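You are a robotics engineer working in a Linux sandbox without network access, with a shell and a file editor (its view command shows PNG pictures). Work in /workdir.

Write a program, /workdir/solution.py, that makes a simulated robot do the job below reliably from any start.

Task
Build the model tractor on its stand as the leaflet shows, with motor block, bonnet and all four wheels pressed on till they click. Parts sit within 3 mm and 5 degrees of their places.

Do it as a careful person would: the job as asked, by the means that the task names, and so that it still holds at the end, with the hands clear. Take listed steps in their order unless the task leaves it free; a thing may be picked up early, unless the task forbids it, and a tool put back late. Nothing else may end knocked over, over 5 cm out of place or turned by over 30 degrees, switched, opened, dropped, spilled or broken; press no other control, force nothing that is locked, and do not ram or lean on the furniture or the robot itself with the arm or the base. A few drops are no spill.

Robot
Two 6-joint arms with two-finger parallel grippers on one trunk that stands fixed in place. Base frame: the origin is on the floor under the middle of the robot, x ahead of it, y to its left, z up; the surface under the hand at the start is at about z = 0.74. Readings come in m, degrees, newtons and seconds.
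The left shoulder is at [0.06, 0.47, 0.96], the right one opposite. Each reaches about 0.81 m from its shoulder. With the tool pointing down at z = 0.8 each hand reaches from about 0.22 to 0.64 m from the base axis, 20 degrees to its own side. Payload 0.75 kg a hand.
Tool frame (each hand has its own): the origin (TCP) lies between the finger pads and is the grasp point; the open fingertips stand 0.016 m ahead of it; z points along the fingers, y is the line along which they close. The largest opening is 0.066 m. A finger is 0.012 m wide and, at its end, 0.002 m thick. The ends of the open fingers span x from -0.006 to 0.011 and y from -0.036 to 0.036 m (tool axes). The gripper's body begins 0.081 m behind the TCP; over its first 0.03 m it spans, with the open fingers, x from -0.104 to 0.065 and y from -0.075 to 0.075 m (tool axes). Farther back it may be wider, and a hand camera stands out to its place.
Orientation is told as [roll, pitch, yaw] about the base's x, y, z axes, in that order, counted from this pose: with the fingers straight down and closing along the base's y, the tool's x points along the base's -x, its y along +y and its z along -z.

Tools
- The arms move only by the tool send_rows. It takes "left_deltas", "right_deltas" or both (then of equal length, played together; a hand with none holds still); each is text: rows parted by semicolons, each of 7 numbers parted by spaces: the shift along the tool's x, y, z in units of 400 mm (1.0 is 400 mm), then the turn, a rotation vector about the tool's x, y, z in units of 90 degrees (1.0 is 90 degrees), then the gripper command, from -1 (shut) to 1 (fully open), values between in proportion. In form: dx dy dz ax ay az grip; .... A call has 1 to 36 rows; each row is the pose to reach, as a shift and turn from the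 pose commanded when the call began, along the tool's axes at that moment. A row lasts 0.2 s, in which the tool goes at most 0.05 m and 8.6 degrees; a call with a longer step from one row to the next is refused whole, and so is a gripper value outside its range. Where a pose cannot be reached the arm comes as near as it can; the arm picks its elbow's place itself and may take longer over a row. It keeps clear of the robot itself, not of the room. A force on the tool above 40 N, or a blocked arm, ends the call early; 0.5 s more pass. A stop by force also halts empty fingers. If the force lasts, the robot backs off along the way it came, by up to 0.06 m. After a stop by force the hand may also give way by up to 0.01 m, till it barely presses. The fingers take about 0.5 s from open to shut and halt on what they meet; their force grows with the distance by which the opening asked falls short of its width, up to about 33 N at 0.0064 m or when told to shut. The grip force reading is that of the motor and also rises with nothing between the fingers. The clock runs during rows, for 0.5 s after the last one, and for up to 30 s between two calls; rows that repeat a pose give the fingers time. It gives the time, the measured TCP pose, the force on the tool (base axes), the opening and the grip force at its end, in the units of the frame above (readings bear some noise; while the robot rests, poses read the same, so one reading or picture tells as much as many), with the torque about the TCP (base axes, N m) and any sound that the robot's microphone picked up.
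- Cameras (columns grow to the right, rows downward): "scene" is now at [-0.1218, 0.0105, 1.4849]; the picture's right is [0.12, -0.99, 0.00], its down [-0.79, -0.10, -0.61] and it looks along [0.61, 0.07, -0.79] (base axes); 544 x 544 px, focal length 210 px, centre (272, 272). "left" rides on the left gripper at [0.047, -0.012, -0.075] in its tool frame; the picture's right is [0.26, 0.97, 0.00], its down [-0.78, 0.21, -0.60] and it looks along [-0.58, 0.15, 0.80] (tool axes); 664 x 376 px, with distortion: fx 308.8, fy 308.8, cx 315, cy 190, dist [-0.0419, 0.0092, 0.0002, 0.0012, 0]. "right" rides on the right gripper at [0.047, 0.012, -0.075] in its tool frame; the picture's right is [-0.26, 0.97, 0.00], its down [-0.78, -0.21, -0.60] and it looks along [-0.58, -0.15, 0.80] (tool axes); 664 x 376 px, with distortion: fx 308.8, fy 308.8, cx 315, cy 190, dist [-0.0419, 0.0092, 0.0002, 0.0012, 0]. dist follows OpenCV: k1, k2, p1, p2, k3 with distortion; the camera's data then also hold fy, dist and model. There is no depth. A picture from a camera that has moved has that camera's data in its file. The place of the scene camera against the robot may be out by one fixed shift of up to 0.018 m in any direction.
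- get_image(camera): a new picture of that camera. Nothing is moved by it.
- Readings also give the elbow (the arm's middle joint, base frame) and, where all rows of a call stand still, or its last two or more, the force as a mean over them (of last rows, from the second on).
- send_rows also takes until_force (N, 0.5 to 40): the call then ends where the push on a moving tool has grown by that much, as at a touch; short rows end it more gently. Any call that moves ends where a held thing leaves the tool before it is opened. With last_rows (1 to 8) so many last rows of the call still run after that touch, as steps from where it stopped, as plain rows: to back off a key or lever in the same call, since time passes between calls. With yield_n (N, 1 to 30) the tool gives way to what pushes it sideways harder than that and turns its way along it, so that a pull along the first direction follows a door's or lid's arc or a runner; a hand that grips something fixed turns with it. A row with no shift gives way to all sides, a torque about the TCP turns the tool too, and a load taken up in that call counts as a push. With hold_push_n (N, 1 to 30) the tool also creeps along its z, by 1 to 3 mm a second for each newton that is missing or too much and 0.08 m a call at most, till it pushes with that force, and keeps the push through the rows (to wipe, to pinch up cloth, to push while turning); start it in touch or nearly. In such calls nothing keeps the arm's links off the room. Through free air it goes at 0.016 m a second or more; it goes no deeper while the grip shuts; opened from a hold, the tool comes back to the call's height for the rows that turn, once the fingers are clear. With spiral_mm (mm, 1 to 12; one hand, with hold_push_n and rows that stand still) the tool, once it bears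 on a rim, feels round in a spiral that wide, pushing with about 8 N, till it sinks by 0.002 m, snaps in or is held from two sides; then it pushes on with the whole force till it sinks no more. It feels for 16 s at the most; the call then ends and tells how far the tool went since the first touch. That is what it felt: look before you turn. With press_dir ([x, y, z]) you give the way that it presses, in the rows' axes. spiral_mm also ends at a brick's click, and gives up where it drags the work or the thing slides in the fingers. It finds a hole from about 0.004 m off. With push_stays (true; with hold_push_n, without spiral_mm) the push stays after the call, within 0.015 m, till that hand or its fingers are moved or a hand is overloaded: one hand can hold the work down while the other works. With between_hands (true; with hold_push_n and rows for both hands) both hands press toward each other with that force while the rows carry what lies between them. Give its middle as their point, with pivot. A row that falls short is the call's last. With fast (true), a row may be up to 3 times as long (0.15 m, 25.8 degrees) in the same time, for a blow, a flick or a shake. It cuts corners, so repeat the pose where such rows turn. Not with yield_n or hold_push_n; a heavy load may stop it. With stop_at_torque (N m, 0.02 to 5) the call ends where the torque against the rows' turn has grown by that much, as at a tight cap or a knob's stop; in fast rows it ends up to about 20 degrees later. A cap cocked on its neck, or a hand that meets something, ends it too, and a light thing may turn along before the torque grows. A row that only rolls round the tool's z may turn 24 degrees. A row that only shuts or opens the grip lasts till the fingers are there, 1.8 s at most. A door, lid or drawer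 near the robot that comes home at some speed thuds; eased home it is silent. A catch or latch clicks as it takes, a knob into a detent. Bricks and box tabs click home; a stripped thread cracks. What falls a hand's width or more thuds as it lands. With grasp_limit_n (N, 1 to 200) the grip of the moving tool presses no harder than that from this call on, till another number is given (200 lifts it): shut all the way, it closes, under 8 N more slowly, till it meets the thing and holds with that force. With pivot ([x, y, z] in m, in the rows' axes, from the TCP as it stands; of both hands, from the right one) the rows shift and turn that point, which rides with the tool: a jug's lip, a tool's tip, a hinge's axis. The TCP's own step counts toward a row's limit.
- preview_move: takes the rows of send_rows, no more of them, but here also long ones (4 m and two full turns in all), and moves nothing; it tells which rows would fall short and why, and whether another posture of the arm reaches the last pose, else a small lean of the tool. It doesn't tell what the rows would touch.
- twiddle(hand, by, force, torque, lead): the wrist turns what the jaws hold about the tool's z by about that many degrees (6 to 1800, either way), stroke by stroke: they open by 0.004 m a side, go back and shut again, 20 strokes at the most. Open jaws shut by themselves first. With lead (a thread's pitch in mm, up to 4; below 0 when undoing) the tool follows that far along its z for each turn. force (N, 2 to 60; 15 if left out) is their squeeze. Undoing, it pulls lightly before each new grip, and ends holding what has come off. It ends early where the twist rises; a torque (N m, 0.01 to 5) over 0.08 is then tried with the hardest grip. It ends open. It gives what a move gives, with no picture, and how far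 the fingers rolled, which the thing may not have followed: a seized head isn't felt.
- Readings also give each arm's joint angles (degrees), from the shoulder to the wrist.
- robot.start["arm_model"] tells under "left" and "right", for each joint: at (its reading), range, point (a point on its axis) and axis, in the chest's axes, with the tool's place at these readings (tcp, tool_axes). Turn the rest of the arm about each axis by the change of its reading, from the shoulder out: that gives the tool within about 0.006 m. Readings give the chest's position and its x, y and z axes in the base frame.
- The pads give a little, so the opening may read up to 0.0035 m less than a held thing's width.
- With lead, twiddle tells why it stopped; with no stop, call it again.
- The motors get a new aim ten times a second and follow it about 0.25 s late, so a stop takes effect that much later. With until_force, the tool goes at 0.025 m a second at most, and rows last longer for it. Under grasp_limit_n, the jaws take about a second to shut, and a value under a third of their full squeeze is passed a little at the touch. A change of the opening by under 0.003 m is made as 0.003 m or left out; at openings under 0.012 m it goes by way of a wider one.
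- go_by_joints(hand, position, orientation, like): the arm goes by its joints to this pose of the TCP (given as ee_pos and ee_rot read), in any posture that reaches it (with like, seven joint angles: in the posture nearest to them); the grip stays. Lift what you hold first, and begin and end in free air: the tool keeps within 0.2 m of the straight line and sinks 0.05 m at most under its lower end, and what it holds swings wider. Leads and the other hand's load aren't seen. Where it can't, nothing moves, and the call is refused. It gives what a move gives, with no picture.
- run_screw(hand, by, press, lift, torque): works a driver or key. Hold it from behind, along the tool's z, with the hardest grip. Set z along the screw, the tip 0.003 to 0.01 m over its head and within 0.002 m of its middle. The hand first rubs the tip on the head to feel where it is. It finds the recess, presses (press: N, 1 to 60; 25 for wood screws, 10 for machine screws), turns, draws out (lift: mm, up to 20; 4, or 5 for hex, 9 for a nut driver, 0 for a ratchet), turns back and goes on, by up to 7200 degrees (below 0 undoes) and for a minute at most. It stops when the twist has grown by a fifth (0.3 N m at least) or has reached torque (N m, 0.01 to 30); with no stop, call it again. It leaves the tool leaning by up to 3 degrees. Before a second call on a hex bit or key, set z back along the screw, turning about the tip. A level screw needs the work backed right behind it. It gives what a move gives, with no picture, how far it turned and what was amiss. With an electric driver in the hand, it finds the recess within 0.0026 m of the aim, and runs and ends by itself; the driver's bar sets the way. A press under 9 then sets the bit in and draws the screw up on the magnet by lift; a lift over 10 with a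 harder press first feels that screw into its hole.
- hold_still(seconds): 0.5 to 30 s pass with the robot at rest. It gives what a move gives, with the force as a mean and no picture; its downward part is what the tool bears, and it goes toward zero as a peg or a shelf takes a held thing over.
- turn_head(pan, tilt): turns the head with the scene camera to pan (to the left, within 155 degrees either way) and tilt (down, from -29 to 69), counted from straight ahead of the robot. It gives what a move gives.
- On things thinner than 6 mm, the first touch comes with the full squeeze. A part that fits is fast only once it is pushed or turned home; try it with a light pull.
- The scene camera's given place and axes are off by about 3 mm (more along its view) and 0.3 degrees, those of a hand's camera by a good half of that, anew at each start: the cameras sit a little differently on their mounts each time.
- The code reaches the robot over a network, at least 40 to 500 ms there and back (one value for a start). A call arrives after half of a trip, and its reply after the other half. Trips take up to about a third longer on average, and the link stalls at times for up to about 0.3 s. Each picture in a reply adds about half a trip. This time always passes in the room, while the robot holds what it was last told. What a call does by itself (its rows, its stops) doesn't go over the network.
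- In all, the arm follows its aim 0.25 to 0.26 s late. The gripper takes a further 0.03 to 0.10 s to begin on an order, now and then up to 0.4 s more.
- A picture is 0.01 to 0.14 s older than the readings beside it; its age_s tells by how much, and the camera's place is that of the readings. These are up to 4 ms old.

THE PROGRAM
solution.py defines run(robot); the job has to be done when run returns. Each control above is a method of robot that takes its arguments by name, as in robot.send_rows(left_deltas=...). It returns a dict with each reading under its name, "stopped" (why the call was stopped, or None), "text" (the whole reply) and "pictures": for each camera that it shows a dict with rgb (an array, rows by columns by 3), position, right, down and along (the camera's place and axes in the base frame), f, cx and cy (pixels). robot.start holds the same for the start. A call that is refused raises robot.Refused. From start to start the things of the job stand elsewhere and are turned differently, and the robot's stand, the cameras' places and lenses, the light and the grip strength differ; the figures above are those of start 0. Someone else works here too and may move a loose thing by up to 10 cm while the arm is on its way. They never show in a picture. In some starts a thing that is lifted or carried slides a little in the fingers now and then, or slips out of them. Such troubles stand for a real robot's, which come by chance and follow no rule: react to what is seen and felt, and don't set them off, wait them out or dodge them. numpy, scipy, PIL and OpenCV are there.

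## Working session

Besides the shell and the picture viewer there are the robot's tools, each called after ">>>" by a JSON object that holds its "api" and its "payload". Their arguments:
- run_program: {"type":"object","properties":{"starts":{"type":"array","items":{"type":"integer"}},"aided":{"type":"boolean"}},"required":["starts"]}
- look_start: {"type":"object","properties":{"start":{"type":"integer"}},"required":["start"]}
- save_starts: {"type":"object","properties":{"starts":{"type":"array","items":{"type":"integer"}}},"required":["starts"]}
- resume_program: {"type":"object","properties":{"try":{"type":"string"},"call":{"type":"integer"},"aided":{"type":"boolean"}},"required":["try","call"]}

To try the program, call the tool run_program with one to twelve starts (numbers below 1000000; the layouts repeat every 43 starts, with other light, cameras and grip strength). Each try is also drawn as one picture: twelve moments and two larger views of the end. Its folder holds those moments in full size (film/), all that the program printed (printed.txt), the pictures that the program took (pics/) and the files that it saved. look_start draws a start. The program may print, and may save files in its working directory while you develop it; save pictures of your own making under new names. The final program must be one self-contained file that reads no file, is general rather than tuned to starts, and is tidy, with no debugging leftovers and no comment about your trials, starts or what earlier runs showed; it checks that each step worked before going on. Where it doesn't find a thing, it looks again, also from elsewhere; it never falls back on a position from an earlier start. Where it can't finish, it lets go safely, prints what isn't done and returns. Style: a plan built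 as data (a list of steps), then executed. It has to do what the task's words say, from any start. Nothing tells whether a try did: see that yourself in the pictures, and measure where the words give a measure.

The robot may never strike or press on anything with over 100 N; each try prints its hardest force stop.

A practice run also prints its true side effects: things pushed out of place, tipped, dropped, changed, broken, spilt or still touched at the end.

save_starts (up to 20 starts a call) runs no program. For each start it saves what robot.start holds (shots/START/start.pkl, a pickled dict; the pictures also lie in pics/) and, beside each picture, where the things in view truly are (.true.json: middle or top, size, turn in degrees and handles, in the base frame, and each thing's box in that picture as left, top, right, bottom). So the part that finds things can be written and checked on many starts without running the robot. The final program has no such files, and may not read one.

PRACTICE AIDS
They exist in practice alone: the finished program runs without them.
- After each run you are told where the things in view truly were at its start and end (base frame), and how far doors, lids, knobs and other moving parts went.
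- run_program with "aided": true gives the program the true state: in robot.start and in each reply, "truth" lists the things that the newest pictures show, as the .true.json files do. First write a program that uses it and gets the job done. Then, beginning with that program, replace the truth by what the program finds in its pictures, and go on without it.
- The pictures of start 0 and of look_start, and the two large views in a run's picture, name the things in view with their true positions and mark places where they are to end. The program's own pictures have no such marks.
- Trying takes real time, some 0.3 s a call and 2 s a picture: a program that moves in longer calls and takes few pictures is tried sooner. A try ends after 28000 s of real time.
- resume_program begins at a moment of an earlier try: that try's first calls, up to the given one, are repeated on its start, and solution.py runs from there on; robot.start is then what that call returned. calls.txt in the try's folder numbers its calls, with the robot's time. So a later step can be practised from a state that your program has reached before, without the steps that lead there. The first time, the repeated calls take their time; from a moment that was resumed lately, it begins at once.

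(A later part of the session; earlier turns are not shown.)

>>> {"api": "run_program", "payload": {"starts": [1073,1074,1035,1041,1051,1060,1070,1068,1058,1052,1054,1037], "aided": true}}

```text
start 1073: the program ran to its end; ended at 2086 s after 836 calls; force stops 0; side effects: none; picture: runs/025_start1073/film.png
truly, at the start (base frame, m): tractor chassis on its stand middle [0.418, 0.035, 0.784], turned -90.0 degrees; radiator grille middle [0.468, 0.189, 0.764], turned 139.0 degrees; dash and fuel tank middle [0.266, 0.42, 0.75], turned 13.0 degrees; steering wheel middle [0.483, -0.121, 0.757], turned -13.0 degrees; exhaust stack middle [0.581, -0.169, 0.764], turned 27.0 degrees; air cleaner middle [0.436, -0.27, 0.76], turned -168.0 degrees; brown tractor seat middle [0.403, 0.221, 0.766], turned 178.0 degrees; roll bar middle [0.303, -0.132, 0.789], turned -90.0 degrees; front ballast middle [0.318, 0.227, 0.758], turned -55.0 degrees; mudguard middle [0.46, 0.276, 0.766], turned 19.0 degrees; mudguard middle [0.307, -0.245, 0.766], turned 41.0 degrees; grey motor block middle [0.566, 0.301, 0.76], turned 5.0 degrees; teal bonnet middle [0.524, -0.244, 0.76], turned -163.0 degrees; rear tractor wheel middle [0.41, 0.361, 0.791], turned 8.0 degrees; front tractor wheel middle [0.306, 0.348, 0.773], turned 7.0 degrees; rear tractor wheel middle [0.413, -0.311, 0.791], turned 5.0 degrees
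truly, at the end (base frame, m): tractor chassis on its stand middle [0.357, 0.0, 0.784], turned -86.0 degrees; radiator grille middle [0.294, -0.005, 0.821], turned -86.0 degrees; dash and fuel tank middle [0.378, 0.002, 0.842], turned -86.0 degrees; steering wheel middle [0.388, 0.003, 0.863], turned -13.0 degrees; exhaust stack middle [0.307, -0.009, 0.874], turned 90.0 degrees; air cleaner middle [0.34, 0.004, 0.861], turned -162.0 degrees; brown tractor seat middle [0.418, 0.005, 0.837], turned -87.0 degrees; roll bar middle [0.442, 0.006, 0.86], turned -87.0 degrees; front ballast middle [0.271, -0.006, 0.805], turned 95.0 degrees; mudguard middle [0.415, 0.037, 0.837], turned 94.0 degrees; mudguard middle [0.419, -0.028, 0.837], turned -86.0 degrees; grey motor block middle [0.334, -0.002, 0.825], turned -86.0 degrees; teal bonnet middle [0.325, -0.002, 0.847], turned -86.0 degrees; rear tractor wheel middle [0.414, 0.053, 0.806], turned 6.0 degrees; front tractor wheel middle [0.296, 0.039, 0.788], turned -176.0 degrees; rear tractor wheel middle [0.421, -0.044, 0.806], turned 5.0 degrees
END []

start 1074: the program ran to its end; ended at 1848 s after 743 calls; force stops 0; side effects: none; picture: runs/025_start1074/film.png
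truly, at the start (base frame, m): tractor chassis on its stand middle [0.468, -0.015, 0.784], turned -90.0 degrees; radiator grille middle [0.434, 0.223, 0.764], turned 58.0 degrees; dash and fuel tank middle [0.302, 0.326, 0.771], turned 105.0 degrees; steering wheel middle [0.453, -0.182, 0.757], turned -90.0 degrees; exhaust stack middle [0.616, -0.218, 0.764], turned -116.0 degrees; air cleaner middle [0.493, -0.154, 0.76], turned -31.0 degrees; brown tractor seat middle [0.342, 0.105, 0.766], turned -169.0 degrees; roll bar middle [0.353, -0.182, 0.789], turned -90.0 degrees; front ballast middle [0.322, 0.168, 0.758], turned 107.0 degrees; mudguard middle [0.326, 0.261, 0.766], turned 17.0 degrees; mudguard middle [0.438, -0.303, 0.766], turned 47.0 degrees; grey motor block middle [0.562, 0.179, 0.763], turned 89.0 degrees; teal bonnet middle [0.53, -0.29, 0.76], turned 145.0 degrees; rear tractor wheel middle [0.458, 0.326, 0.791], turned 6.0 degrees; front tractor wheel middle [0.353, 0.314, 0.773], turned 6.0 degrees; rear tractor wheel middle [0.463, -0.361, 0.791], turned 5.0 degrees
truly, at the end (base frame, m): tractor chassis on its stand middle [0.359, -0.002, 0.784], turned -87.0 degrees; radiator grille middle [0.295, -0.005, 0.821], turned -87.0 degrees; dash and fuel tank middle [0.379, -0.001, 0.842], turned -87.0 degrees; steering wheel middle [0.389, 0.0, 0.863], turned -178.0 degrees; exhaust stack middle [0.308, -0.01, 0.874], turned 25.0 degrees; air cleaner middle [0.342, 0.002, 0.861], turned 88.0 degrees; brown tractor seat middle [0.42, 0.001, 0.837], turned -87.0 degrees; roll bar middle [0.444, 0.003, 0.86], turned 93.0 degrees; front ballast middle [0.272, -0.006, 0.805], turned -87.0 degrees; mudguard middle [0.417, 0.034, 0.837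], turned 93.0 degrees; mudguard middle [0.42, -0.031, 0.837], turned -87.0 degrees; grey motor block middle [0.336, -0.003, 0.825], turned -87.0 degrees; teal bonnet middle [0.326, -0.003, 0.847], turned -87.0 degrees; rear tractor wheel middle [0.416, 0.05, 0.806], turned 3.0 degrees; front tractor wheel middle [0.299, 0.038, 0.788], turned 3.0 degrees; rear tractor wheel middle [0.421, -0.047, 0.806], turned 4.0 degrees
truly, parts that move: left front tractor axle turns from 0 (shut) to 360 (open) degrees: -0 at the start, -0 to -0 on the way, -0 at the end; right front tractor axle turns from 0 (shut) to 360 (open) degrees: -0 at the start, -0 to 1.3 on the way, 1.3 at the end; right rear tractor axle turns from 0 (shut) to 360 (open) degrees: 0 at the start, 0 to 19 on the way, 19 at the end; left rear tractor axle turns from 0 (shut) to 360 (open) degrees: -0 at the start, -0 to -0 on the way, 0 at the end
END []

start 1035: the program ran to its end; ended at 2056 s after 764 calls; force stops 0; side effects: none; picture: runs/025_start1035/film.png
truly, at the start (base frame, m): tractor chassis on its stand middle [0.543, 0.013, 0.784], turned 84.0 degrees; radiator grille middle [0.397, 0.113, 0.764], turned 67.0 degrees; dash and fuel tank middle [0.557, 0.236, 0.771], turned 61.0 degrees; steering wheel middle [0.532, -0.171, 0.757], turned 53.0 degrees; exhaust stack middle [0.637, -0.121, 0.764], turned -110.0 degrees; air cleaner middle [0.507, -0.23, 0.76], turned -115.0 degrees; brown tractor seat middle [0.436, 0.272, 0.766], turned -34.0 degrees; roll bar middle [0.403, -0.182, 0.789], turned -90.0 degrees; front ballast middle [0.346, 0.162, 0.758], turned -5.0 degrees; mudguard middle [0.366, 0.275, 0.766], turned -91.0 degrees; mudguard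 middle [0.356, -0.276, 0.766], turned 12.0 degrees; grey motor block middle [0.607, 0.313, 0.763], turned 135.0 degrees; teal bonnet middle [0.601, -0.25, 0.76], turned 73.0 degrees; rear tractor wheel middle [0.503, 0.329, 0.791], turned 6.0 degrees; front tractor wheel middle [0.398, 0.322, 0.773], turned 4.0 degrees; rear tractor wheel middle [0.513, -0.361, 0.791], turned 3.0 degrees
truly, at the end (base frame, m): tractor chassis on its stand middle [0.38, -0.026, 0.784], turned 83.0 degrees; radiator grille middle [0.443, -0.034, 0.821], turned 81.0 degrees; dash and fuel tank middle [0.359, -0.024, 0.842], turned 84.0 degrees; steering wheel middle [0.35, -0.023, 0.863], turned 164.0 degrees; exhaust stack middle [0.431, -0.027, 0.874], turned 0.0 degrees; air cleaner middle [0.396, -0.033, 0.861], turned -20.0 degrees; brown tractor seat middle [0.319, -0.018, 0.837], turned 84.0 degrees; roll bar middle [0.295, -0.015, 0.86], turned 83.0 degrees; front ballast middle [0.466, -0.037, 0.805], turned -97.0 degrees; mudguard middle [0.324, 0.014, 0.837], turned 83.0 degrees; mudguard middle [0.316, -0.051, 0.837], turned -97.0 degrees; grey motor block middle [0.402, -0.029, 0.825], turned 83.0 degrees; teal bonnet middle [0.412, -0.03, 0.847], turned 83.0 degrees; rear tractor wheel middle [0.326, 0.029, 0.806], turned -8.0 degrees; front tractor wheel middle [0.443, 0.009, 0.788], turned -8.0 degrees; rear tractor wheel middle [0.314, -0.066, 0.806], turned -7.0 degrees
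truly, parts that move: right rear tractor axle turns from 0 (shut) to 360 (open) degrees: 0 at the start, 0 to 0 on the way, 0 at the end; left rear tractor axle turns from 0 (shut) to 360 (open) degrees: 0 at the start, 0 to 0 on the way, 0 at the end
END []

start 1041: the program ran to its end; ended at 2748 s after 1077 calls; force stops 0; side effects: none; picture: runs/025_start1041/film.png
truly, at the start (base frame, m): tractor chassis on its stand middle [0.466, -0.003, 0.784], turned -98.0 degrees; radiator grille middle [0.437, 0.226, 0.764], turned -156.0 degrees; dash and fuel tank middle [0.448, 0.137, 0.771], turned 125.0 degrees; steering wheel middle [0.688, -0.182, 0.748], turned 162.0 degrees; exhaust stack middle [0.641, -0.197, 0.773], turned 66.0 degrees; air cleaner middle [0.518, -0.242, 0.76], turned -73.0 degrees; brown tractor seat middle [0.545, 0.136, 0.766], turned -7.0 degrees; roll bar middle [0.403, -0.182, 0.789], turned -90.0 degrees; front ballast middle [0.403, 0.28, 0.758], turned -82.0 degrees; mudguard middle [0.356, 0.241, 0.766], turned 19.0 degrees; mudguard middle [0.364, -0.287, 0.766], turned -149.0 degrees; grey motor block middle [0.677, 0.212, 0.754], turned 179.0 degrees; teal bonnet middle [0.621, -0.279, 0.76], turned -40.0 degrees; rear tractor wheel middle [0.515, 0.331, 0.791], turned 7.0 degrees; front tractor wheel middle [0.41, 0.322, 0.773], turned 5.0 degrees; rear tractor wheel middle [0.513, -0.361, 0.791], turned 4.0 degrees
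truly, at the end (base frame, m): tractor chassis on its stand middle [0.355, -0.061, 0.783], turned -98.0 degrees; radiator grille middle [0.291, -0.052, 0.819], turned -98.0 degrees; dash and fuel tank middle [0.374, -0.064, 0.841], turned -99.0 degrees; steering wheel middle [0.383, -0.065, 0.862], turned 111.0 degrees; exhaust stack middle [0.654, -0.224, 0.746], turned 4.0 degrees; air cleaner middle [0.337, -0.054, 0.86], turned -52.0 degrees; brown tractor seat middle [0.415, -0.069, 0.837], turned -98.0 degrees; roll bar middle [0.438, -0.072, 0.86], turned 81.0 degrees; front ballast middle [0.268, -0.049, 0.803], turned 82.0 degrees; mudguard middle [0.418, -0.037, 0.837], turned 82.0 degrees; mudguard middle [0.409, -0.102, 0.837], turned -98.0 degrees; grey motor block middle [0.331, -0.058, 0.824], turned -98.0 degrees; teal bonnet middle [0.322, -0.056, 0.846], turned -99.0 degrees; rear tractor wheel middle [0.421, -0.021, 0.806], turned 172.0 degrees; front tractor wheel middle [0.303, -0.01, 0.786], turned -13.0 degrees; rear tractor wheel middle [0.407, -0.117, 0.806], turned 170.0 degrees
END ['fit the exhaust']

start 1051: the program ran to its end; ended at 2411 s after 906 calls; force stops 0; side effects: none; picture: runs/025_start1051/film.png
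truly, at the start (base frame, m): tractor chassis on its stand middle [0.418, 0.035, 0.784], turned -90.0 degrees; radiator grille middle [0.384, 0.209, 0.764], turned -176.0 degrees; dash and fuel tank middle [0.473, 0.262, 0.771], turned 51.0 degrees; steering wheel middle [0.412, -0.113, 0.757], turned 93.0 degrees; exhaust stack middle [0.584, -0.088, 0.764], turned -175.0 degrees; air cleaner middle [0.4, -0.171, 0.76], turned 77.0 degrees; brown tractor seat middle [0.36, 0.257, 0.766], turned 45.0 degrees; roll bar middle [0.303, -0.132, 0.789], turned -90.0 degrees; front ballast middle [0.444, 0.16, 0.758], turned 126.0 degrees; mudguard middle [0.288, 0.287, 0.766], turned -97.0 degrees; mudguard middle [0.339, -0.242, 0.766], turned 118.0 degrees; grey motor block middle [0.51, 0.342, 0.763], turned -19.0 degrees; teal bonnet middle [0.542, -0.265, 0.76], turned 10.0 degrees; rear tractor wheel middle [0.435, 0.366, 0.791], turned -3.0 degrees; front tractor wheel middle [0.33, 0.372, 0.773], turned -4.0 degrees; rear tractor wheel middle [0.413, -0.311, 0.791], turned 6.0 degrees
truly, at the end (base frame, m): tractor chassis on its stand middle [0.352, -0.014, 0.784], turned -87.0 degrees; radiator grille middle [0.288, -0.017, 0.821], turned -88.0 degrees; dash and fuel tank middle [0.372, -0.013, 0.842], turned -87.0 degrees; steering wheel middle [0.497, -0.38, 0.748], turned 151.0 degrees; exhaust stack middle [0.301, -0.021, 0.874], turned -30.0 degrees; air cleaner middle [0.335, -0.009, 0.861], turned -73.0 degrees; brown tractor seat middle [0.413, -0.011, 0.837], turned -88.0 degrees; roll bar middle [0.437, -0.009, 0.86], turned 93.0 degrees; front ballast middle [0.265, -0.018, 0.805], turned -88.0 degrees; mudguard middle [0.41, 0.022, 0.837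], turned 93.0 degrees; mudguard middle [0.413, -0.044, 0.837], turned -87.0 degrees; grey motor block middle [0.329, -0.015, 0.825], turned -87.0 degrees; teal bonnet middle [0.319, -0.015, 0.847], turned -87.0 degrees; rear tractor wheel middle [0.41, 0.037, 0.806], turned -178.0 degrees; front tractor wheel middle [0.292, 0.027, 0.788], turned 3.0 degrees; rear tractor wheel middle [0.414, -0.059, 0.806], turned -178.0 degrees
END ['fit the steering wheel']

start 1060: the program ran to its end; ended at 3102 s after 1071 calls; force stops 0; side effects: tractor exhaust is still touched; picture: runs/025_start1060/film.png
truly, at the start (base frame, m): tractor chassis on its stand middle [0.418, 0.035, 0.784], turned -90.0 degrees; radiator grille middle [0.49, 0.187, 0.764], turned -61.0 degrees; dash and fuel tank middle [0.377, 0.217, 0.771], turned 153.0 degrees; steering wheel middle [0.405, -0.113, 0.757], turned -27.0 degrees; exhaust stack middle [0.537, -0.177, 0.773], turned 138.0 degrees; air cleaner middle [0.447, -0.276, 0.76], turned 71.0 degrees; brown tractor seat middle [0.399, 0.3, 0.766], turned -169.0 degrees; roll bar middle [0.304, -0.135, 0.789], turned -91.0 degrees; front ballast middle [0.416, 0.159, 0.758], turned 161.0 degrees; mudguard middle [0.291, 0.269, 0.766], turned -131.0 degrees; mudguard middle [0.333, -0.234, 0.766], turned 164.0 degrees; grey motor block middle [0.539, 0.295, 0.763], turned -12.0 degrees; teal bonnet middle [0.526, -0.225, 0.76], turned -93.0 degrees; rear tractor wheel middle [0.423, 0.362, 0.791], turned 5.0 degrees; front tractor wheel middle [0.319, 0.35, 0.773], turned 5.0 degrees; rear tractor wheel middle [0.413, -0.315, 0.791], turned 4.0 degrees
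truly, at the end (base frame, m): tractor chassis on its stand middle [0.348, -0.006, 0.784], turned -87.0 degrees; radiator grille middle [0.49, 0.188, 0.764], turned -61.0 degrees; dash and fuel tank middle [0.368, -0.004, 0.842], turned -87.0 degrees; steering wheel middle [0.378, -0.004, 0.863], turned -82.0 degrees; exhaust stack middle [0.298, -0.012, 0.907], turned -104.0 degrees; air cleaner middle [0.331, -0.001, 0.861], turned 149.0 degrees; brown tractor seat middle [0.409, -0.002, 0.837], turned -87.0 degrees; roll bar middle [0.433, -0.001, 0.86], turned -86.0 degrees; front ballast middle [0.261, -0.01, 0.805], turned 94.0 degrees; mudguard middle [0.406, 0.031, 0.837], turned 93.0 degrees; mudguard middle [0.41, -0.035, 0.837], turned -87.0 degrees; grey motor block middle [0.325, -0.007, 0.825], turned -87.0 degrees; teal bonnet middle [0.316, -0.007, 0.847], turned -87.0 degrees; rear tractor wheel middle [0.405, 0.046, 0.806], turned -177.0 degrees; front tractor wheel middle [0.288, 0.034, 0.788], turned 3.0 degrees; rear tractor wheel middle [0.411, -0.05, 0.806], turned -177.0 degrees
truly, parts that move: right front tractor axle turns from 0 (shut) to 360 (open) degrees: -0 at the start, -0.1 to -0 on the way, -0.1 at the end; right rear tractor axle turns from 0 (shut) to 360 (open) degrees: 0 at the start, -5.2 to 0 on the way, -5.2 at the end; left front tractor axle turns from 0 (shut) to 360 (open) degrees: -0 at the start, -10.7 to -0 on the way, -10.7 at the end; left rear tractor axle turns from 0 (shut) to 360 (open) degrees: -0 at the start, -0.5 to -0 on the way, -0.5 at the end
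END ['fit the grille', 'TIME UP']

start 1070: the program ran to its end; ended at 1913 s after 795 calls; force stops 0; side effects: none; picture: runs/025_start1070/film.png
truly, at the start (base frame, m): tractor chassis on its stand middle [0.354, 0.051, 0.784], turned -92.0 degrees; radiator grille middle [0.266, 0.184, 0.764], turned 74.0 degrees; dash and fuel tank middle [0.404, 0.456, 0.751], turned 170.0 degrees; steering wheel middle [0.451, -0.151, 0.757], turned 53.0 degrees; exhaust stack middle [0.542, -0.08, 0.764], turned 117.0 degrees; air cleaner middle [0.393, -0.215, 0.76], turned -90.0 degrees; brown tractor seat middle [0.308, 0.266, 0.766], turned 129.0 degrees; roll bar middle [0.303, -0.132, 0.789], turned -90.0 degrees; front ballast middle [0.495, 0.187, 0.758], turned 141.0 degrees; mudguard middle [0.37, 0.286, 0.766], turned -168.0 degrees; mudguard middle [0.369, -0.127, 0.766], turned -83.0 degrees; grey motor block middle [0.548, 0.319, 0.763], turned -9.0 degrees; teal bonnet middle [0.517, -0.252, 0.76], turned 144.0 degrees; rear tractor wheel middle [0.435, 0.376, 0.791], turned -3.0 degrees; front tractor wheel middle [0.33, 0.381, 0.773], turned -4.0 degrees; rear tractor wheel middle [0.413, -0.311, 0.791], turned 4.0 degrees
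truly, at the end (base frame, m): tractor chassis on its stand middle [0.352, 0.047, 0.784], turned -89.0 degrees; radiator grille middle [0.288, 0.046, 0.821], turned -89.0 degrees; dash and fuel tank middle [0.372, 0.047, 0.842], turned -89.0 degrees; steering wheel middle [0.382, 0.047, 0.863], turned -5.0 degrees; exhaust stack middle [0.301, 0.041, 0.874], turned -159.0 degrees; air cleaner middle [0.335, 0.052, 0.861], turned 164.0 degrees; brown tractor seat middle [0.413, 0.047, 0.837], turned -88.0 degrees; roll bar middle [0.437, 0.048, 0.86], turned 91.0 degrees; front ballast middle [0.265, 0.046, 0.805], turned 91.0 degrees; mudguard middle [0.412, 0.08, 0.837], turned 90.0 degrees; mudguard middle [0.412, 0.015, 0.837], turned -90.0 degrees; grey motor block middle [0.329, 0.046, 0.825], turned -89.0 degrees; teal bonnet middle [0.319, 0.046, 0.847], turned -90.0 degrees; rear tractor wheel middle [0.411, 0.096, 0.806], turned 1.0 degrees; front tractor wheel middle [0.293, 0.089, 0.788], turned 1.0 degrees; rear tractor wheel middle [0.412, -0.001, 0.806], turned -180.0 degrees
truly, parts that move: right front tractor axle turns from 0 (shut) to 360 (open) degrees: -0 at the start, -0.8 to 1.4 on the way, 1.4 at the end; right rear tractor axle turns from 0 (shut) to 360 (open) degrees: 0 at the start, 0 to 3 on the way, 1.1 at the end; left rear tractor axle turns from 0 (shut) to 360 (open) degrees: 0 at the start, -10.6 to 0 on the way, -10.6 at the end; left front tractor axle turns from 0 (shut) to 360 (open) degrees: 0 at the start, -6.5 to 0 on the way, -6.5 at the end
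END []

start 1068: the program ran to its end; ended at 1930 s after 812 calls; force stops 0; side effects: none; picture: runs/025_start1068/film.png
truly, at the start (base frame, m): tractor chassis on its stand middle [0.479, 0.033, 0.784], turned -77.0 degrees; radiator grille middle [0.382, 0.219, 0.764], turned -171.0 degrees; dash and fuel tank middle [0.389, 0.401, 0.771], turned -69.0 degrees; steering wheel middle [0.504, -0.112, 0.757], turned 11.0 degrees; exhaust stack middle [0.604, -0.182, 0.773], turned 100.0 degrees; air cleaner middle [0.521, -0.199, 0.76], turned -117.0 degrees; brown tractor seat middle [0.534, 0.274, 0.766], turned -125.0 degrees; roll bar middle [0.4, -0.139, 0.789], turned -85.0 degrees; front ballast middle [0.467, 0.297, 0.758], turned 96.0 degrees; mudguard middle [0.382, 0.296, 0.766], turned -67.0 degrees; mudguard middle [0.358, -0.198, 0.766], turned -171.0 degrees; grey motor block middle [0.656, 0.289, 0.763], turned -51.0 degrees; teal bonnet middle [0.646, -0.273, 0.76], turned -161.0 degrees; rear tractor wheel middle [0.528, 0.371, 0.791], turned 10.0 degrees; front tractor wheel middle [0.423, 0.362, 0.773], turned 6.0 degrees; rear tractor wheel middle [0.524, -0.309, 0.791], turned 11.0 degrees
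truly, at the end (base frame, m): tractor chassis on its stand middle [0.356, 0.098, 0.783], turned -105.0 degrees; radiator grille middle [0.294, 0.114, 0.819], turned -105.0 degrees; dash and fuel tank middle [0.375, 0.092, 0.841], turned -105.0 degrees; steering wheel middle [0.504, -0.112, 0.757], turned 11.0 degrees; exhaust stack middle [0.604, -0.182, 0.773], turned 100.0 degrees; air cleaner middle [0.521, -0.199, 0.76], turned -117.0 degrees; brown tractor seat middle [0.538, 0.283, 0.766], turned -127.0 degrees; roll bar middle [0.4, -0.139, 0.789], turned -85.0 degrees; front ballast middle [0.462, 0.248, 0.758], turned 102.0 degrees; mudguard middle [0.387, 0.31, 0.766], turned -70.0 degrees; mudguard middle [0.358, -0.198, 0.766], turned -171.0 degrees; grey motor block middle [0.333, 0.103, 0.824], turned -104.0 degrees; teal bonnet middle [0.324, 0.106, 0.846], turned -104.0 degrees; rear tractor wheel middle [0.426, 0.129, 0.806], turned 166.0 degrees; front tractor wheel middle [0.318, 0.162, 0.755], turned 126.0 degrees; rear tractor wheel middle [0.401, 0.034, 0.805], turned -6.0 degrees
END ['press the rear wheels home', 'press the front wheels home']

start 1058: the program ran to its end; ended at 2357 s after 890 calls; force stops 0; side effects: none; picture: runs/025_start1058/film.png
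truly, at the start (base frame, m): tractor chassis on its stand middle [0.387, -0.009, 0.784], turned 1.0 degrees; radiator grille middle [0.408, 0.273, 0.764], turned -128.0 degrees; dash and fuel tank middle [0.267, 0.19, 0.771], turned 78.0 degrees; steering wheel middle [0.454, -0.164, 0.757], turned -161.0 degrees; exhaust stack middle [0.569, -0.128, 0.764], turned 139.0 degrees; air cleaner middle [0.423, -0.304, 0.76], turned 84.0 degrees; brown tractor seat middle [0.392, 0.383, 0.762], turned 148.0 degrees; roll bar middle [0.303, -0.182, 0.789], turned -90.0 degrees; front ballast middle [0.411, 0.196, 0.758], turned 3.0 degrees; mudguard middle [0.337, 0.242, 0.766], turned 89.0 degrees; mudguard middle [0.343, -0.181, 0.766], turned -164.0 degrees; grey motor block middle [0.567, 0.216, 0.755], turned 6.0 degrees; teal bonnet middle [0.495, -0.296, 0.76], turned -176.0 degrees; rear tractor wheel middle [0.413, 0.331, 0.791], turned 3.0 degrees; front tractor wheel middle [0.308, 0.327, 0.773], turned 2.0 degrees; rear tractor wheel middle [0.413, -0.361, 0.791], turned 4.0 degrees
truly, at the end (base frame, m): tractor chassis on its stand middle [0.388, -0.008, 0.784], turned 0.0 degrees; radiator grille middle [0.388, -0.072, 0.821], turned 0.0 degrees; dash and fuel tank middle [0.387, 0.012, 0.842], turned 1.0 degrees; steering wheel middle [0.387, 0.022, 0.863], turned 104.0 degrees; exhaust stack middle [0.393, -0.059, 0.874], turned -123.0 degrees; air cleaner middle [0.383, -0.025, 0.861], turned -152.0 degrees; brown tractor seat middle [0.387, 0.053, 0.837], turned 1.0 degrees; roll bar middle [0.387, 0.077, 0.86], turned -179.0 degrees; front ballast middle [0.388, -0.095, 0.805], turned -180.0 degrees; mudguard middle [0.42, 0.052, 0.837],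 turned 0.0 degrees; mudguard middle [0.354, 0.051, 0.837], turned -180.0 degrees; grey motor block middle [0.388, -0.031, 0.825], turned 0.0 degrees; teal bonnet middle [0.388, -0.041, 0.847], turned 1.0 degrees; rear tractor wheel middle [0.435, 0.052, 0.806], turned 90.0 degrees; front tractor wheel middle [0.343, -0.066, 0.788], turned 101.0 degrees; rear tractor wheel middle [0.339, 0.052, 0.806], turned -89.0 degrees
truly, parts that move: left rear tractor axle turns from 0 (shut) to 360 (open) degrees: -1.2 at the start, -1.2 to -1.2 on the way, -1.2 at the end
END ['press the front wheels home']

start 1052: the program ran to its end; ended at 1912 s after 790 calls; force stops 0; side effects: none; picture: runs/025_start1052/film.png
truly, at the start (base frame, m): tractor chassis on its stand middle [0.482, -0.04, 0.784], turned -92.0 degrees; radiator grille middle [0.455, 0.141, 0.764], turned 19.0 degrees; dash and fuel tank middle [0.467, 0.291, 0.771], turned 156.0 degrees; steering wheel middle [0.461, -0.263, 0.757], turned 3.0 degrees; exhaust stack middle [0.551, -0.143, 0.773], turned 8.0 degrees; air cleaner middle [0.502, -0.159, 0.76], turned 88.0 degrees; brown tractor seat middle [0.359, 0.098, 0.762], turned -7.0 degrees; roll bar middle [0.353, -0.182, 0.789], turned -90.0 degrees; front ballast middle [0.331, 0.195, 0.758], turned 48.0 degrees; mudguard middle [0.298, 0.114, 0.766], turned -179.0 degrees; mudguard middle [0.316, -0.195, 0.766], turned 8.0 degrees; grey motor block middle [0.619, 0.241, 0.755], turned 41.0 degrees; teal bonnet middle [0.609, -0.285, 0.758], turned -22.0 degrees; rear tractor wheel middle [0.454, 0.333, 0.791], turned 2.0 degrees; front tractor wheel middle [0.349, 0.329, 0.773], turned 1.0 degrees; rear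 tractor wheel middle [0.463, -0.361, 0.791], turned 3.0 degrees
truly, at the end (base frame, m): tractor chassis on its stand middle [0.363, 0.007, 0.784], turned -92.0 degrees; radiator grille middle [0.299, 0.009, 0.821], turned -92.0 degrees; dash and fuel tank middle [0.383, 0.006, 0.842], turned -92.0 degrees; steering wheel middle [0.393, 0.006, 0.863], turned -130.0 degrees; exhaust stack middle [0.312, 0.003, 0.874], turned 17.0 degrees; air cleaner middle [0.346, 0.012, 0.861], turned -141.0 degrees; brown tractor seat middle [0.424, 0.005, 0.837], turned -92.0 degrees; roll bar middle [0.448, 0.004, 0.86], turned 88.0 degrees; front ballast middle [0.276, 0.01, 0.805], turned 88.0 degrees; mudguard middle [0.422, -0.028, 0.837], turned -92.0 degrees; mudguard middle [0.424, 0.038, 0.837], turned 88.0 degrees; grey motor block middle [0.34, 0.007, 0.825], turned -92.0 degrees; teal bonnet middle [0.331, 0.008, 0.847], turned -92.0 degrees; rear tractor wheel middle [0.425, 0.053, 0.806], turned -2.0 degrees; front tractor wheel middle [0.306, 0.052, 0.788], turned 16.0 degrees; rear tractor wheel middle [0.421, -0.043, 0.806], turned -2.0 degrees
truly, parts that move: left front tractor axle turns from 0 (shut) to 360 (open) degrees: -0 at the start, -0 to -0 on the way, -0 at the end; right front tractor axle turns from 0 (shut) to 360 (open) degrees: -0 at the start, -0 to 1.6 on the way, 1.6 at the end; right rear tractor axle turns from 0 (shut) to 360 (open) degrees: -0 at the start, -0 to 1.7 on the way, 1.7 at the end; left rear tractor axle turns from 0 (shut) to 360 (open) degrees: 0 at the start, -2 to 0 on the way, -2 at the end
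END []

start 1054: the program ran to its end; ended at 2434 s after 911 calls; force stops 0; side effects: none; picture: runs/025_start1054/film.png
truly, at the start (base frame, m): tractor chassis on its stand middle [0.425, -0.04, 0.784], turned -90.0 degrees; radiator grille middle [0.347, 0.191, 0.764], turned 5.0 degrees; dash and fuel tank middle [0.406, 0.134, 0.771], turned -86.0 degrees; steering wheel middle [0.482, -0.15, 0.757], turned 134.0 degrees; exhaust stack middle [0.606, -0.145, 0.764], turned 68.0 degrees; air cleaner middle [0.491, -0.195, 0.76], turned 177.0 degrees; brown tractor seat middle [0.428, 0.252, 0.766], turned 46.0 degrees; roll bar middle [0.353, -0.182, 0.789], turned -90.0 degrees; front ballast middle [0.392, 0.183, 0.758], turned 87.0 degrees; mudguard middle [0.325, 0.149, 0.766], turned -89.0 degrees; mudguard middle [0.312, -0.288, 0.766], turned -150.0 degrees; grey motor block middle [0.609, 0.187, 0.763], turned 4.0 degrees; teal bonnet middle [0.609, -0.262, 0.758], turned 24.0 degrees; rear tractor wheel middle [0.46, 0.328, 0.791], turned 2.0 degrees; front tractor wheel middle [0.356, 0.316, 0.773], turned 3.0 degrees; rear tractor wheel middle [0.463, -0.361, 0.791], turned 3.0 degrees
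truly, at the end (base frame, m): tractor chassis on its stand middle [0.363, -0.004, 0.784], turned -88.0 degrees; radiator grille middle [0.299, -0.007, 0.821], turned -88.0 degrees; dash and fuel tank middle [0.383, -0.003, 0.842], turned -88.0 degrees; steering wheel middle [0.393, -0.003, 0.863], turned 58.0 degrees; exhaust stack middle [0.312, -0.011, 0.874], turned 175.0 degrees; air cleaner middle [0.345, 0.0, 0.861], turned -117.0 degrees; brown tractor seat middle [0.423, -0.002, 0.837], turned -85.0 degrees; roll bar middle [0.447, 0.0, 0.86], turned 92.0 degrees; front ballast middle [0.276, -0.008, 0.805], turned -88.0 degrees; mudguard middle [0.424, -0.035, 0.837], turned -88.0 degrees; mudguard middle [0.421, 0.031, 0.837], turned 93.0 degrees; grey motor block middle [0.34, -0.005, 0.825], turned -87.0 degrees; teal bonnet middle [0.33, -0.006, 0.847], turned -87.0 degrees; rear tractor wheel middle [0.42, 0.047, 0.806], turned 4.0 degrees; front tractor wheel middle [0.303, 0.037, 0.788], turned 2.0 degrees; rear tractor wheel middle [0.424, -0.05, 0.806], turned -178.0 degrees
truly, parts that move: right front tractor axle turns from 0 (shut) to 360 (open) degrees: -0 at the start, -0 to 37.3 on the way, 36.4 at the end; left front tractor axle turns from 0 (shut) to 360 (open) degrees: -0 at the start, -16 to -0 on the way, -13.5 at the end; right rear tractor axle turns from 0 (shut) to 360 (open) degrees: -0 at the start, -0.1 to 0.6 on the way, 0.6 at the end
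END []

start 1037: the program ran to its end; ended at 2734 s after 1043 calls; force stops 0; side effects: none; picture: runs/025_start1037/film.png
truly, at the start (base frame, m): tractor chassis on its stand middle [0.468, -0.015, 0.784], turned -90.0 degrees; radiator grille middle [0.538, 0.103, 0.748], turned -175.0 degrees; dash and fuel tank middle [0.256, 0.268, 0.755], turned 166.0 degrees; steering wheel middle [0.453, -0.182, 0.757], turned -90.0 degrees; exhaust stack middle [0.62, -0.219, 0.764], turned -41.0 degrees; air cleaner middle [0.498, -0.195, 0.76], turned 130.0 degrees; brown tractor seat middle [0.482, 0.142, 0.766], turned -72.0 degrees; roll bar middle [0.353, -0.182, 0.789], turned -90.0 degrees; front ballast middle [0.473, 0.264, 0.758], turned -71.0 degrees; mudguard middle [0.397, 0.284, 0.766], turned -89.0 degrees; mudguard middle [0.529, -0.142, 0.755], turned -90.0 degrees; grey motor block middle [0.587, 0.243, 0.763], turned -79.0 degrees; teal bonnet middle [0.594, -0.298, 0.76], turned -147.0 degrees; rear tractor wheel middle [0.461, 0.339, 0.791], turned 5.0 degrees; front tractor wheel middle [0.357, 0.334, 0.773], turned 3.0 degrees; rear tractor wheel middle [0.463, -0.361, 0.791], turned 5.0 degrees
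truly, at the end (base frame, m): tractor chassis on its stand middle [0.363, -0.014, 0.784], turned -88.0 degrees; radiator grille middle [0.299, -0.017, 0.821], turned -89.0 degrees; dash and fuel tank middle [0.383, -0.014, 0.842], turned -88.0 degrees; steering wheel middle [0.393, -0.013, 0.863], turned -140.0 degrees; exhaust stack middle [0.312, -0.021, 0.874], turned 12.0 degrees; air cleaner middle [0.345, -0.01, 0.861], turned 101.0 degrees; brown tractor seat middle [0.424, -0.012, 0.837], turned -88.0 degrees; roll bar middle [0.448, -0.011, 0.86], turned 92.0 degrees; front ballast middle [0.276, -0.018, 0.805], turned 92.0 degrees; mudguard middle [0.421, 0.021, 0.837], turned 92.0 degrees; mudguard middle [0.424, -0.045, 0.837], turned -88.0 degrees; grey motor block middle [0.34, -0.015, 0.825], turned -88.0 degrees; teal bonnet middle [0.33, -0.016, 0.847], turned -88.0 degrees; rear tractor wheel middle [0.421, 0.036, 0.806], turned 2.0 degrees; front tractor wheel middle [0.303, 0.027, 0.788], turned 2.0 degrees; rear tractor wheel middle [0.425, -0.06, 0.806], turned 2.0 degrees
END []
```

```bash
cd /workdir; grep -E "TROUBLE|FAILED|Traceback| real " runs/025_start*/dev.txt | sed -E 's/runs.025_start//; s/.dev.txt: */ /; s/TROUBLE//; s/fit the [a-z ]*: //' | awk '{k=$1; $1=""; a[k]=a[k]" |"$0} END{for(k in a) print k a[k]}' | cut -c1-1100
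```

```text
1035 | 2056 #763 real 5069.02 cpu 567.46
1037 | 1162 #458 the front wheel slipped out of the fingers | 1257 #490 there is no free way for the hand | 1344 #513 there is no free way for the hand | 1399 #528 there is no free way for the hand | 1474 #542 there is no free way for the hand | 1525 #559 there is no free way for the hand | 2468 #933 the fingers did not close on the exhaust as they should | 2734 #1043 real 6444.74 cpu 1008.94
1041 | 1786 #739 there is no way to take the exhaust | 2064 #834 the exhaust is not to be seen | 2232 #894 the exhaust is not to be seen | 2399 #953 the exhaust is not to be seen | 2565 #1012 the exhaust is not to be seen | 2698 #1062 the exhaust is no longer where it was | 2733 #1073 the exhaust is no longer where it was | 2741 #1076 FAILED fit the exhaust | 2748 #1077 real 6558.3 cpu 1114.58
1051 | 1173 #436 press the front wheels home: there is no free way for the hand | 1777 #683 the steering wheel has slid in the fingers | 2007 #771 the steering wheel could not be brought into a usable grip | 2129 #816 there is no way to take the steering wheel | 2161 #824 there is no way to take the steering wheel | 2193 #832 there is no way to take the steering wheel | 2226 #840 there is no way to take the steering wheel | 2257 #848 there is no way to take the steering wheel | 2270 #850 FAILED fit the steering wheel | 2411 #906 real 5670.88 cpu 770.58
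1052 | 603 #255 the bonnet has slid in the fingers | 1912 #790 real 5212.28 cpu 708.5
1054 | 2055 #777 the exhaust does not sit on its place | 2263 #850 the exhaust does not go on | 2434 #911 real 5772.5 cpu 657.3
1058 | 354 #132 the grille is no longer where it was | 956 #353 press the rear wheels home: not both wheels have clicked | 1028 #384 press the rear wheels home: not both wheels have clicked | 1101 #415 press the rear wheels home: not both wheels have clicked | 1469 #543 press the front wheels home: not both wheels have clicked | 1489 #548 press the front wheels home: there is no free way for the hand | 1501 #551 press the front wheels home: there is no free way for the hand | 1512 #554 press the front wheels home: there is no free way for the hand | 1522 #557 press the front wheels home: there is no free way for the hand | 1532 #560 press the front wheels home: there is no free way for the hand | 1542 #563 press the front wheels home: there is no free way for the hand | 1546 #565 FAILED press the front wheels home | 1967 #728 the mudguard has slid in the fingers | 2357 #890 real 6056.04 cpu 862.93
1060 | 412 #158 the fingers did not close on the grille as they should | 684 #241 the grille is not to be seen | 892 #302 the grille is not to be seen | 1118 #362 the grille is not to be seen | 1261 #411 the fingers did not close on the grille as they should | 1548 #499 the grille is not to be seen | 1653 #536 there is no way to take the grille | 1675 #539 FAILED fit the grille | 2500 #832 the ballast slipped out of the fingers | 3102 #1071 real 7608.36 cpu 1903.06
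1068 | 836 #341 press the rear wheels home: not both wheels have clicked | 896 #370 press the rear wheels home: not both wheels have clicked | 954 #399 press the rear wheels home: not both wheels have clicked | 1016 #428 press the rear wheels home: not both wheels have clicked | 1076 #457 press the rear wheels home: not both wheels have clicked | 1140 #486 press the rear wheels home: not both wheels have clicked | 1204 #515 press the rear wheels home: not both wheels have clicked | 1208 #517 FAILED press the rear wheels home | 1490 #617 press the front wheels home: not both wheels have clicked | 1564 #649 press the front wheels home: not both wheels have clicked | 1638 #681 press the front wheels home: not both wheels have clicked | 1712 #713 press the front wheels home: not both wheels have clicked | 1781 #745 press the front wheels home: not both wheels have clicked | 1850 #777 press the front wheels home: not both wheels have clicked | 1920 #809 press the front wheels home: not both wheels have clicked | 1924 #811 FAILED press the front wheels home | 1930 #812 real 4912.48 cpu 551
1070 | 307 #138 the grille slipped out of the fingers | 547 #238 the dash slipped out of the fingers | 1913 #795 real 4965.34 cpu 682.88
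1073 | 1256 #492 press the front wheels home: there is no free way for the hand | 1913 #774 the exhaust has slid in the fingers | 2086 #836 real 5332.21 cpu 696.08
1074 | 360 #156 the fingers did not close on the grille as they should | 1848 #743 real 4745.61 cpu 582.18
```

```bash
cd /workdir; grep -E "stand |bearings|together|>>|make_room|=====|TROUBLE" runs/025_start1068/dev.txt | sed -E 's/  +/ /g; s/\[ /[/g' | awk '/===== 8/,/===== 9/' | cut -c1-230 | head -50; grep " stand " runs/025_start1068/dev.txt | head -2;  grep -E "stand |bearings|together|>>|make_room|=====|TROUBLE" runs/025_start1058/dev.txt | sed -E 's/  +/ /g; s/\[ /[/g' | awk '/===== 8/,/===== 12/' | cut -c1-230 | head -60
```

```text
 772 #314 ===== 8 press the rear wheels home
 772 #314 bearings ('left', 2, 16, array([0. , 0.8, -0.6])) ('right', 8, 16, array([0. , -0.6, -0.8]))
 772 #314 bearings ('left', 2, 16, array([0. , 0.8, -0.6])) ('right', 8, 16, array([0. , -0.6, -0.8]))
 811 #329 together [-3.6 0.1 -1.3] F[-3. 9. 5.] [-4.6 -2.2 1.8] F[3. -6. 1.] clicks 2
 813 #330 together [-3. 0.3 -1.2] F[-4. 11. 2.] [-4.5 -2.4 1.7] F[-2. -12. 2.] clicks 2
 815 #331 together [-3.7 0.5 -0.9] F[-7. 16. 3.] [-4.8 -2.7 1.8] F[4. -12. 1.] clicks 2
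 817 #332 together [-2.9 0.4 -1.1] F[-8. 18. 3.] [-4.5 -2.8 1.8] F[6. -14. 1.] clicks 2
 819 #333 >> heard: snap | stopped in row 6 (right hand): the arm was blocked (hand on something outside); the commanded pose is now the measured one
 819 #333 together [-3. 1.1 -0.7] F[-2. 2. 0.] [-4.8 -1.7 1.3] F[-2. -2. 2.] clicks 3
 836 #341 TROUBLE press the rear wheels home: not both wheels have clicked
 840 #343 bearings ('left', 2, 16, array([0. , 0.8, -0.6])) ('right', 8, 16, array([0. , -0.6, -0.8]))
 840 #343 bearings ('left', 2, 16, array([0. , 0.8, -0.6])) ('right', 8, 16, array([0. , -0.6, -0.8]))
 871 #358 together [-3.8 -0.1 -3.7] F[-8. 11. 4.] [-1.3 -2.6 -0.3] F[-0. -9. 2.] clicks 3
 873 #359 together [-4.9 0.3 -2.8] F[-7. 14. 5.] [-2.1 -2.6 0. ] F[2. -11. 1.] clicks 3
 875 #360 together [-5.4 0.4 -3. ] F[-7. 18. 2.] [-2.5 -2.8 0. ] F[9. -10. 1.] clicks 3
 877 #361 together [-5.2 0.5 -3. ] F[-7. 20. 4.] [-1.3 -2.7 -0.2] F[-4. -21. 1.] clicks 3
 879 #362 >> stopped in row 6 (right hand): the arm was blocked (hand on something outside); the commanded pose is now the measured one
 879 #362 together [-5.3 -0.4 -3.4] F[-1. 2. -1.] [-2.7 -1.9 -0.5] F[-2. -2. 0.] clicks 3
 896 #370 TROUBLE press the rear wheels home: not both wheels have clicked
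 899 #372 bearings ('left', 2, 16, array([0. , 0.8, -0.6])) ('right', 8, 16, array([0. , -0.6, -0.8]))
 899 #372 bearings ('left', 2, 16, array([0. , 0.8, -0.6])) ('right', 8, 16, array([0. , -0.6, -0.8]))
 929 #387 together [-3.5 -0. -0.6] F[-6. 9. 2.] [-1. -2.2 -1.8] F[1. -7. 1.] clicks 3
 931 #388 together [-3.2 0.2 -0.2] F[-6. 12. 2.] [-1.2 -2.3 -1.9] F[-1. -12. 2.] clicks 3
 933 #389 together [-4.1 0.3 0.2] F[-6. 17. 3.] [-2. -2.7 -1.5] F[6. -11. 2.] clicks 3
 935 #390 together [-3.6 0.4 0.1] F[-8. 19. 3.] [-1.7 -2.9 -1.6] F[4. -16. 2.] clicks 3
 937 #391 >> stopped in row 6 (right hand): the arm was blocked (hand on something outside); the commanded pose is now the measured one
 937 #391 together [-4.4 -0.1 -0.2] F[-2. 4. 1.] [-1.3 -1.6 -2.3] F[-1. -2. 1.] clicks 3
 954 #399 TROUBLE press the rear wheels home: not both wheels have clicked
 958 #401 bearings ('left', 2, 16, array([0. , 0.8, -0.6])) ('right', 8, 16, array([0. , -0.6, -0.8]))
 958 #401 bearings ('left', 2, 16, array([0. , 0.8, -0.6])) ('right', 8, 16, array([0. , -0.6, -0.8]))
 991 #416 together [-2.5 -0.2 -1. ] F[-4. 8. 1.] [-0.3 -2. 0.6] F[-5. -12. 2.] clicks 3
 993 #417 together [-2.2 -0.1 -1.1] F[-8. 13. 3.] [-1.8 -2.7 0.4] F[5. -8. 1.] clicks 3
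 995 #418 together [-2. 0.2 -0.1] F[-6. 15. 2.] [-1.5 -2.8 0.3] F[4. -13. 1.] clicks 3
 997 #419 together [-3.5 0.1 -0.2] F[-8. 18. 2.] [-1.3 -3. 0.2] F[-1. -18. 2.] clicks 3
 999 #420 >> stopped in row 6 (right hand): the arm was blocked (hand on something outside); the commanded pose is now the measured one
 999 #420 together [-4.3 -0.3 -0.1] F[-1. 4. 0.] [-1.7 -1.8 -0.2] F[-2. -2. 1.] clicks 3
1016 #428 TROUBLE press the rear wheels home: not both wheels have clicked
1020 #430 bearings ('left', 2, 16, array([0. , 0.8, -0.6])) ('right', 8, 16, array([0. , -0.6, -0.8]))
1020 #430 bearings ('left', 2, 16, array([0. , 0.8, -0.6])) ('right', 8, 16, array([0. , -0.6, -0.8]))
1051 #445 together [-2.2 -0. -2.8] F[-4. 10. 3.] [-1.7 -2. 0. ] F[-1. -9. 2.] clicks 3
1053 #446 together [-1.6 0. -3.1] F[-8. 13. 5.] [-2.1 -2.2 0. ] F[-7. -18. 2.] clicks 3
1055 #447 together [-1.1 0. -3.5] F[-6. 15. 2.] [-2.8 -2.3 0.4] F[1. -15. 1.] clicks 3
1057 #448 together [-2.4 0.4 -2.9] F[-6. 19. 2.] [-2.9 -2.7 1.4] F[-6. -24. 1.] clicks 3
1059 #449 >> stopped in row 6 (right hand): the arm was blocked (hand on something outside); the commanded pose is now the measured one
1059 #449 together [-3.6 -0.1 -2.5] F[-1. 3. -0.] [-4. -1.8 1. ] F[-2. -2. 0.] clicks 3
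1076 #457 TROUBLE press the rear wheels home: not both wheels have clicked
1080 #459 bearings ('left', 2, 16, array([0. , 0.8, -0.6])) ('right', 8, 16, array([0. , -0.6, -0.8]))
1080 #459 bearings ('left', 2, 16, array([0. , 0.8, -0.6])) ('right', 8, 16, array([0. , -0.6, -0.8]))
1114 #474 together [-4.8 0.1 -2.3] F[-5. 11. 4.] [-1.8 -2. 0.6] F[-7. -14. 2.] clicks 3
1116 #475 together [-4.9 0.2 -2.4] F[-7. 15. 6.] [-2.6 -2.1 0.3] F[-1. -12. 2.] clicks 3
  94 #57 ===== 1 draw the stand within reach
  94 #57 stand [476.76  33.71 739.95] -166.37 -> [367.    43.71 739.95] front 295.0
 898 #326 ===== 8 press the rear wheels home
 898 #326 bearings ('left', 26, 16, array([0.7, -0.4, -0.6])) ('right', 37, 16, array([-0.3, 0.4, -0.9]))
 898 #326 bearings ('left', 26, 16, array([0.7, -0.4, -0.6])) ('right', 37, 16, array([-0.3, 0.4, -0.9]))
 930 #341 together [0.6 -2.9 4.3] F[14. -5. -5.] [-1. -0.3 -0.3] F[-10. -8. 1.] clicks 2
 932 #342 together [-0.1 -2.9 5.6] F[11. -2. -4.] [-0.4 -0.1 0.1] F[-14. -10. 2.] clicks 2
 935 #343 together [-0.4 -2.8 6.4] F[14. -0. -4.] [-1. -0.2 0.1] F[-16. -7. 2.] clicks 2
 937 #344 >> heard: snap
 937 #344 together [-1. -3.9 7.4] F[26. -6. -3.] [-1.6 -0.1 0.5] F[-19. -8. 3.] clicks 3
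 939 #345 >> stopped in row 6 (right hand): the arm was blocked (hand on something outside); the commanded pose is now the measured one
 939 #345 together [-1.4 -3.8 7.4] F[-0. 1. -0.] [-2.6 -0.6 0.1] F[-2. -3. 1.] clicks 3
 956 #353 TROUBLE press the rear wheels home: not both wheels have clicked
 968 #357 bearings ('left', 26, 16, array([0.7, -0.4, -0.6])) ('right', 36, 16, array([-0.5, 0.5, -0.8]))
 968 #357 bearings ('left', 26, 16, array([0.7, -0.4, -0.6])) ('right', 36, 16, array([-0.5, 0.5, -0.8]))
1002 #372 together [0.9 -3. 4.7] F[6. 1. -4.] [-1.1 -1. 0.7] F[-7. -4. 3.] clicks 3
1004 #373 together [0.6 -3.1 4.6] F[15. -4. -4.] [-2. -0.6 1.1] F[-12. -2. 1.] clicks 3
1006 #374 together [0.1 -3. 6.4] F[21. -3. -3.] [-1. -0.7 0.9] F[-15. -5. 2.] clicks 3
1008 #375 together [-0.5 -3. 6.8] F[22. -3. -3.] [-1.3 -0.6 0.9] F[-16. -4. 3.] clicks 3
1010 #376 >> stopped in row 6 (right hand): the arm was blocked (hand on something outside); the commanded pose is now the measured one
1010 #376 together [-2. -2.7 7.3] F[2. -1. -0.] [-2.4 -1.2 1. ] F[0. 2. -0.] clicks 3
1028 #384 TROUBLE press the rear wheels home: not both wheels have clicked
1040 #388 bearings ('left', 26, 16, array([0.7, -0.4, -0.6])) ('right', 35, 16, array([-0.5, 0.5, -0.8]))
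1040 #388 bearings ('left', 26, 16, array([0.7, -0.4, -0.6])) ('right', 35, 16, array([-0.5, 0.5, -0.8]))
1075 #403 together [0.8 -3.1 2.6] F[17. -6. -5.] [-1.5 -1.2 -0.3] F[-7. -6. 3.] clicks 3
1077 #404 together [-0.4 -3.1 3.8] F[11. -1. -4.] [-1.3 -1.2 -0.8] F[-11. -4. 4.] clicks 3
1079 #405 together [-0.2 -3.1 4.9] F[21. -6. -5.] [-1.6 -1.1 -0.6] F[-13. -2. 3.] clicks 3
1081 #406 together [-0.7 -3.1 5.9] F[19. -2. -4.] [-1. -1. -0.7] F[-18. -4. 2.] clicks 3
1083 #407 >> stopped in row 6 (right hand): the arm was blocked (hand on something outside); the commanded pose is now the measured one
1083 #407 together [-1.8 -3. 6.9] F[-0. -0. -2.] [-1.7 -1.3 -1.3] F[0. 2. -1.] clicks 3
1101 #415 TROUBLE press the rear wheels home: not both wheels have clicked
1113 #419 bearings ('left', 26, 16, array([0.7, -0.4, -0.6])) ('right', 34, 16, array([-0.5, 0.5, -0.8]))
1113 #419 bearings ('left', 26, 16, array([0.7, -0.4, -0.6])) ('right', 34, 16, array([-0.5, 0.5, -0.8]))
1148 #434 together [-0.3 -2.8 5. ] F[12. -3. -6.] [-1.2 -1.2 -0. ] F[-9. -5. 2.] clicks 3
1150 #435 together [-1.5 -2.8 7.5] F[22. -6. -5.] [-1.3 -1.1 0.3] F[-11. -4. 2.] clicks 3
1152 #436 together [-1.9 -2.9 8.8] F[15. -1. -4.] [-0.9 -1.1 0.3] F[-15. -4. 4.] clicks 3
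1154 #437 together [-2.7 -2.8 9.1] F[18. -1. -5.] [-1. -1. 0.3] F[-18. -6. 2.] clicks 3
1156 #438 >> heard: snap | stopped in row 6 (right hand): the arm was blocked (hand on something outside); the commanded pose is now the measured one
1156 #438 together [-3.1 -2.7 10.3] F[-1. -0. 0.] [0.4 -0.4 -1.5] F[-0. 3. -1.] clicks 4
1174 #446 ===== 9 fit the left front wheel
1284 #480 ===== 10 fit the right front wheel
1409 #516 ===== 11 press the front wheels home
1409 #516 bearings ('left', 21, 16, array([-0. , 0.5, -0.9])) ('right', 26, 16, array([-0.7, -0.4, -0.6]))
1409 #516 bearings ('left', 21, 16, array([-0. , 0.5, -0.9])) ('right', 26, 16, array([-0.7, -0.4, -0.6]))
1446 #531 together [3.3 -1.7 -0.7] F[-7. 0. 2.] [-0.3 -2.3 3.1] F[18. 7. -6.] clicks 4
1448 #532 together [2.9 -1.4 -0.7] F[-13. 11. 2.] [1. -2.5 4.3] F[14. 3. -5.] clicks 4
1450 #533 together [3.2 -1.2 -0.7] F[-15. 7. 2.] [1.2 -2.8 4.9] F[24. 5. -4.] clicks 4
1452 #534 >> heard: snap
1452 #534 together [3.8 -1.1 -1. ] F[-14. -3. 2.] [1.7 -3.7 4.6] F[22. 4. -3.] clicks 5
1454 #535 >> stopped in row 6 (left hand): the arm was blocked (hand on something outside); the commanded pose is now the measured one
1454 #535 together [3.9 -2. -1.1] F[2. -8. 0.] [3.3 -3.2 5.7] F[-3. -2. 1.] clicks 5
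1469 #543 TROUBLE press the front wheels home: not both wheels have clicked
1481 #547 bearings ('left', 21, 16, array([0. , 0.5, -0.9])) ('right', 26, 16, array([-0.7, -0.4, -0.6]))
1481 #547 bearings ('left', 21, 16, array([0. , 0.5, -0.9])) ('right', 26, 16, array([-0.7, -0.4, -0.6]))
1489 #548 TROUBLE press the front wheels home: there is no free way for the hand
1493 #550 bearings ('left', 21, 16, array([0. , 0.5, -0.9])) ('right', 26, 16, array([-0.7, -0.4, -0.6]))
1493 #550 bearings ('left', 21, 16, array([0. , 0.5, -0.9])) ('right', 26, 16, array([-0.7, -0.4, -0.6]))
1501 #551 TROUBLE press the front wheels home: there is no free way for the hand
1504 #553 bearings ('left', 21, 16, array([0. , 0.5, -0.9])) ('right', 26, 16, array([-0.7, -0.4, -0.6]))
1504 #553 bearings ('left', 21, 16, array([0. , 0.5, -0.9])) ('right', 26, 16, array([-0.7, -0.4, -0.6]))
1512 #554 TROUBLE press the front wheels home: there is no free way for the hand
1515 #556 bearings ('left', 21, 16, array([0. , 0.5, -0.9])) ('right', 26, 16, array([-0.7, -0.4, -0.6]))
```

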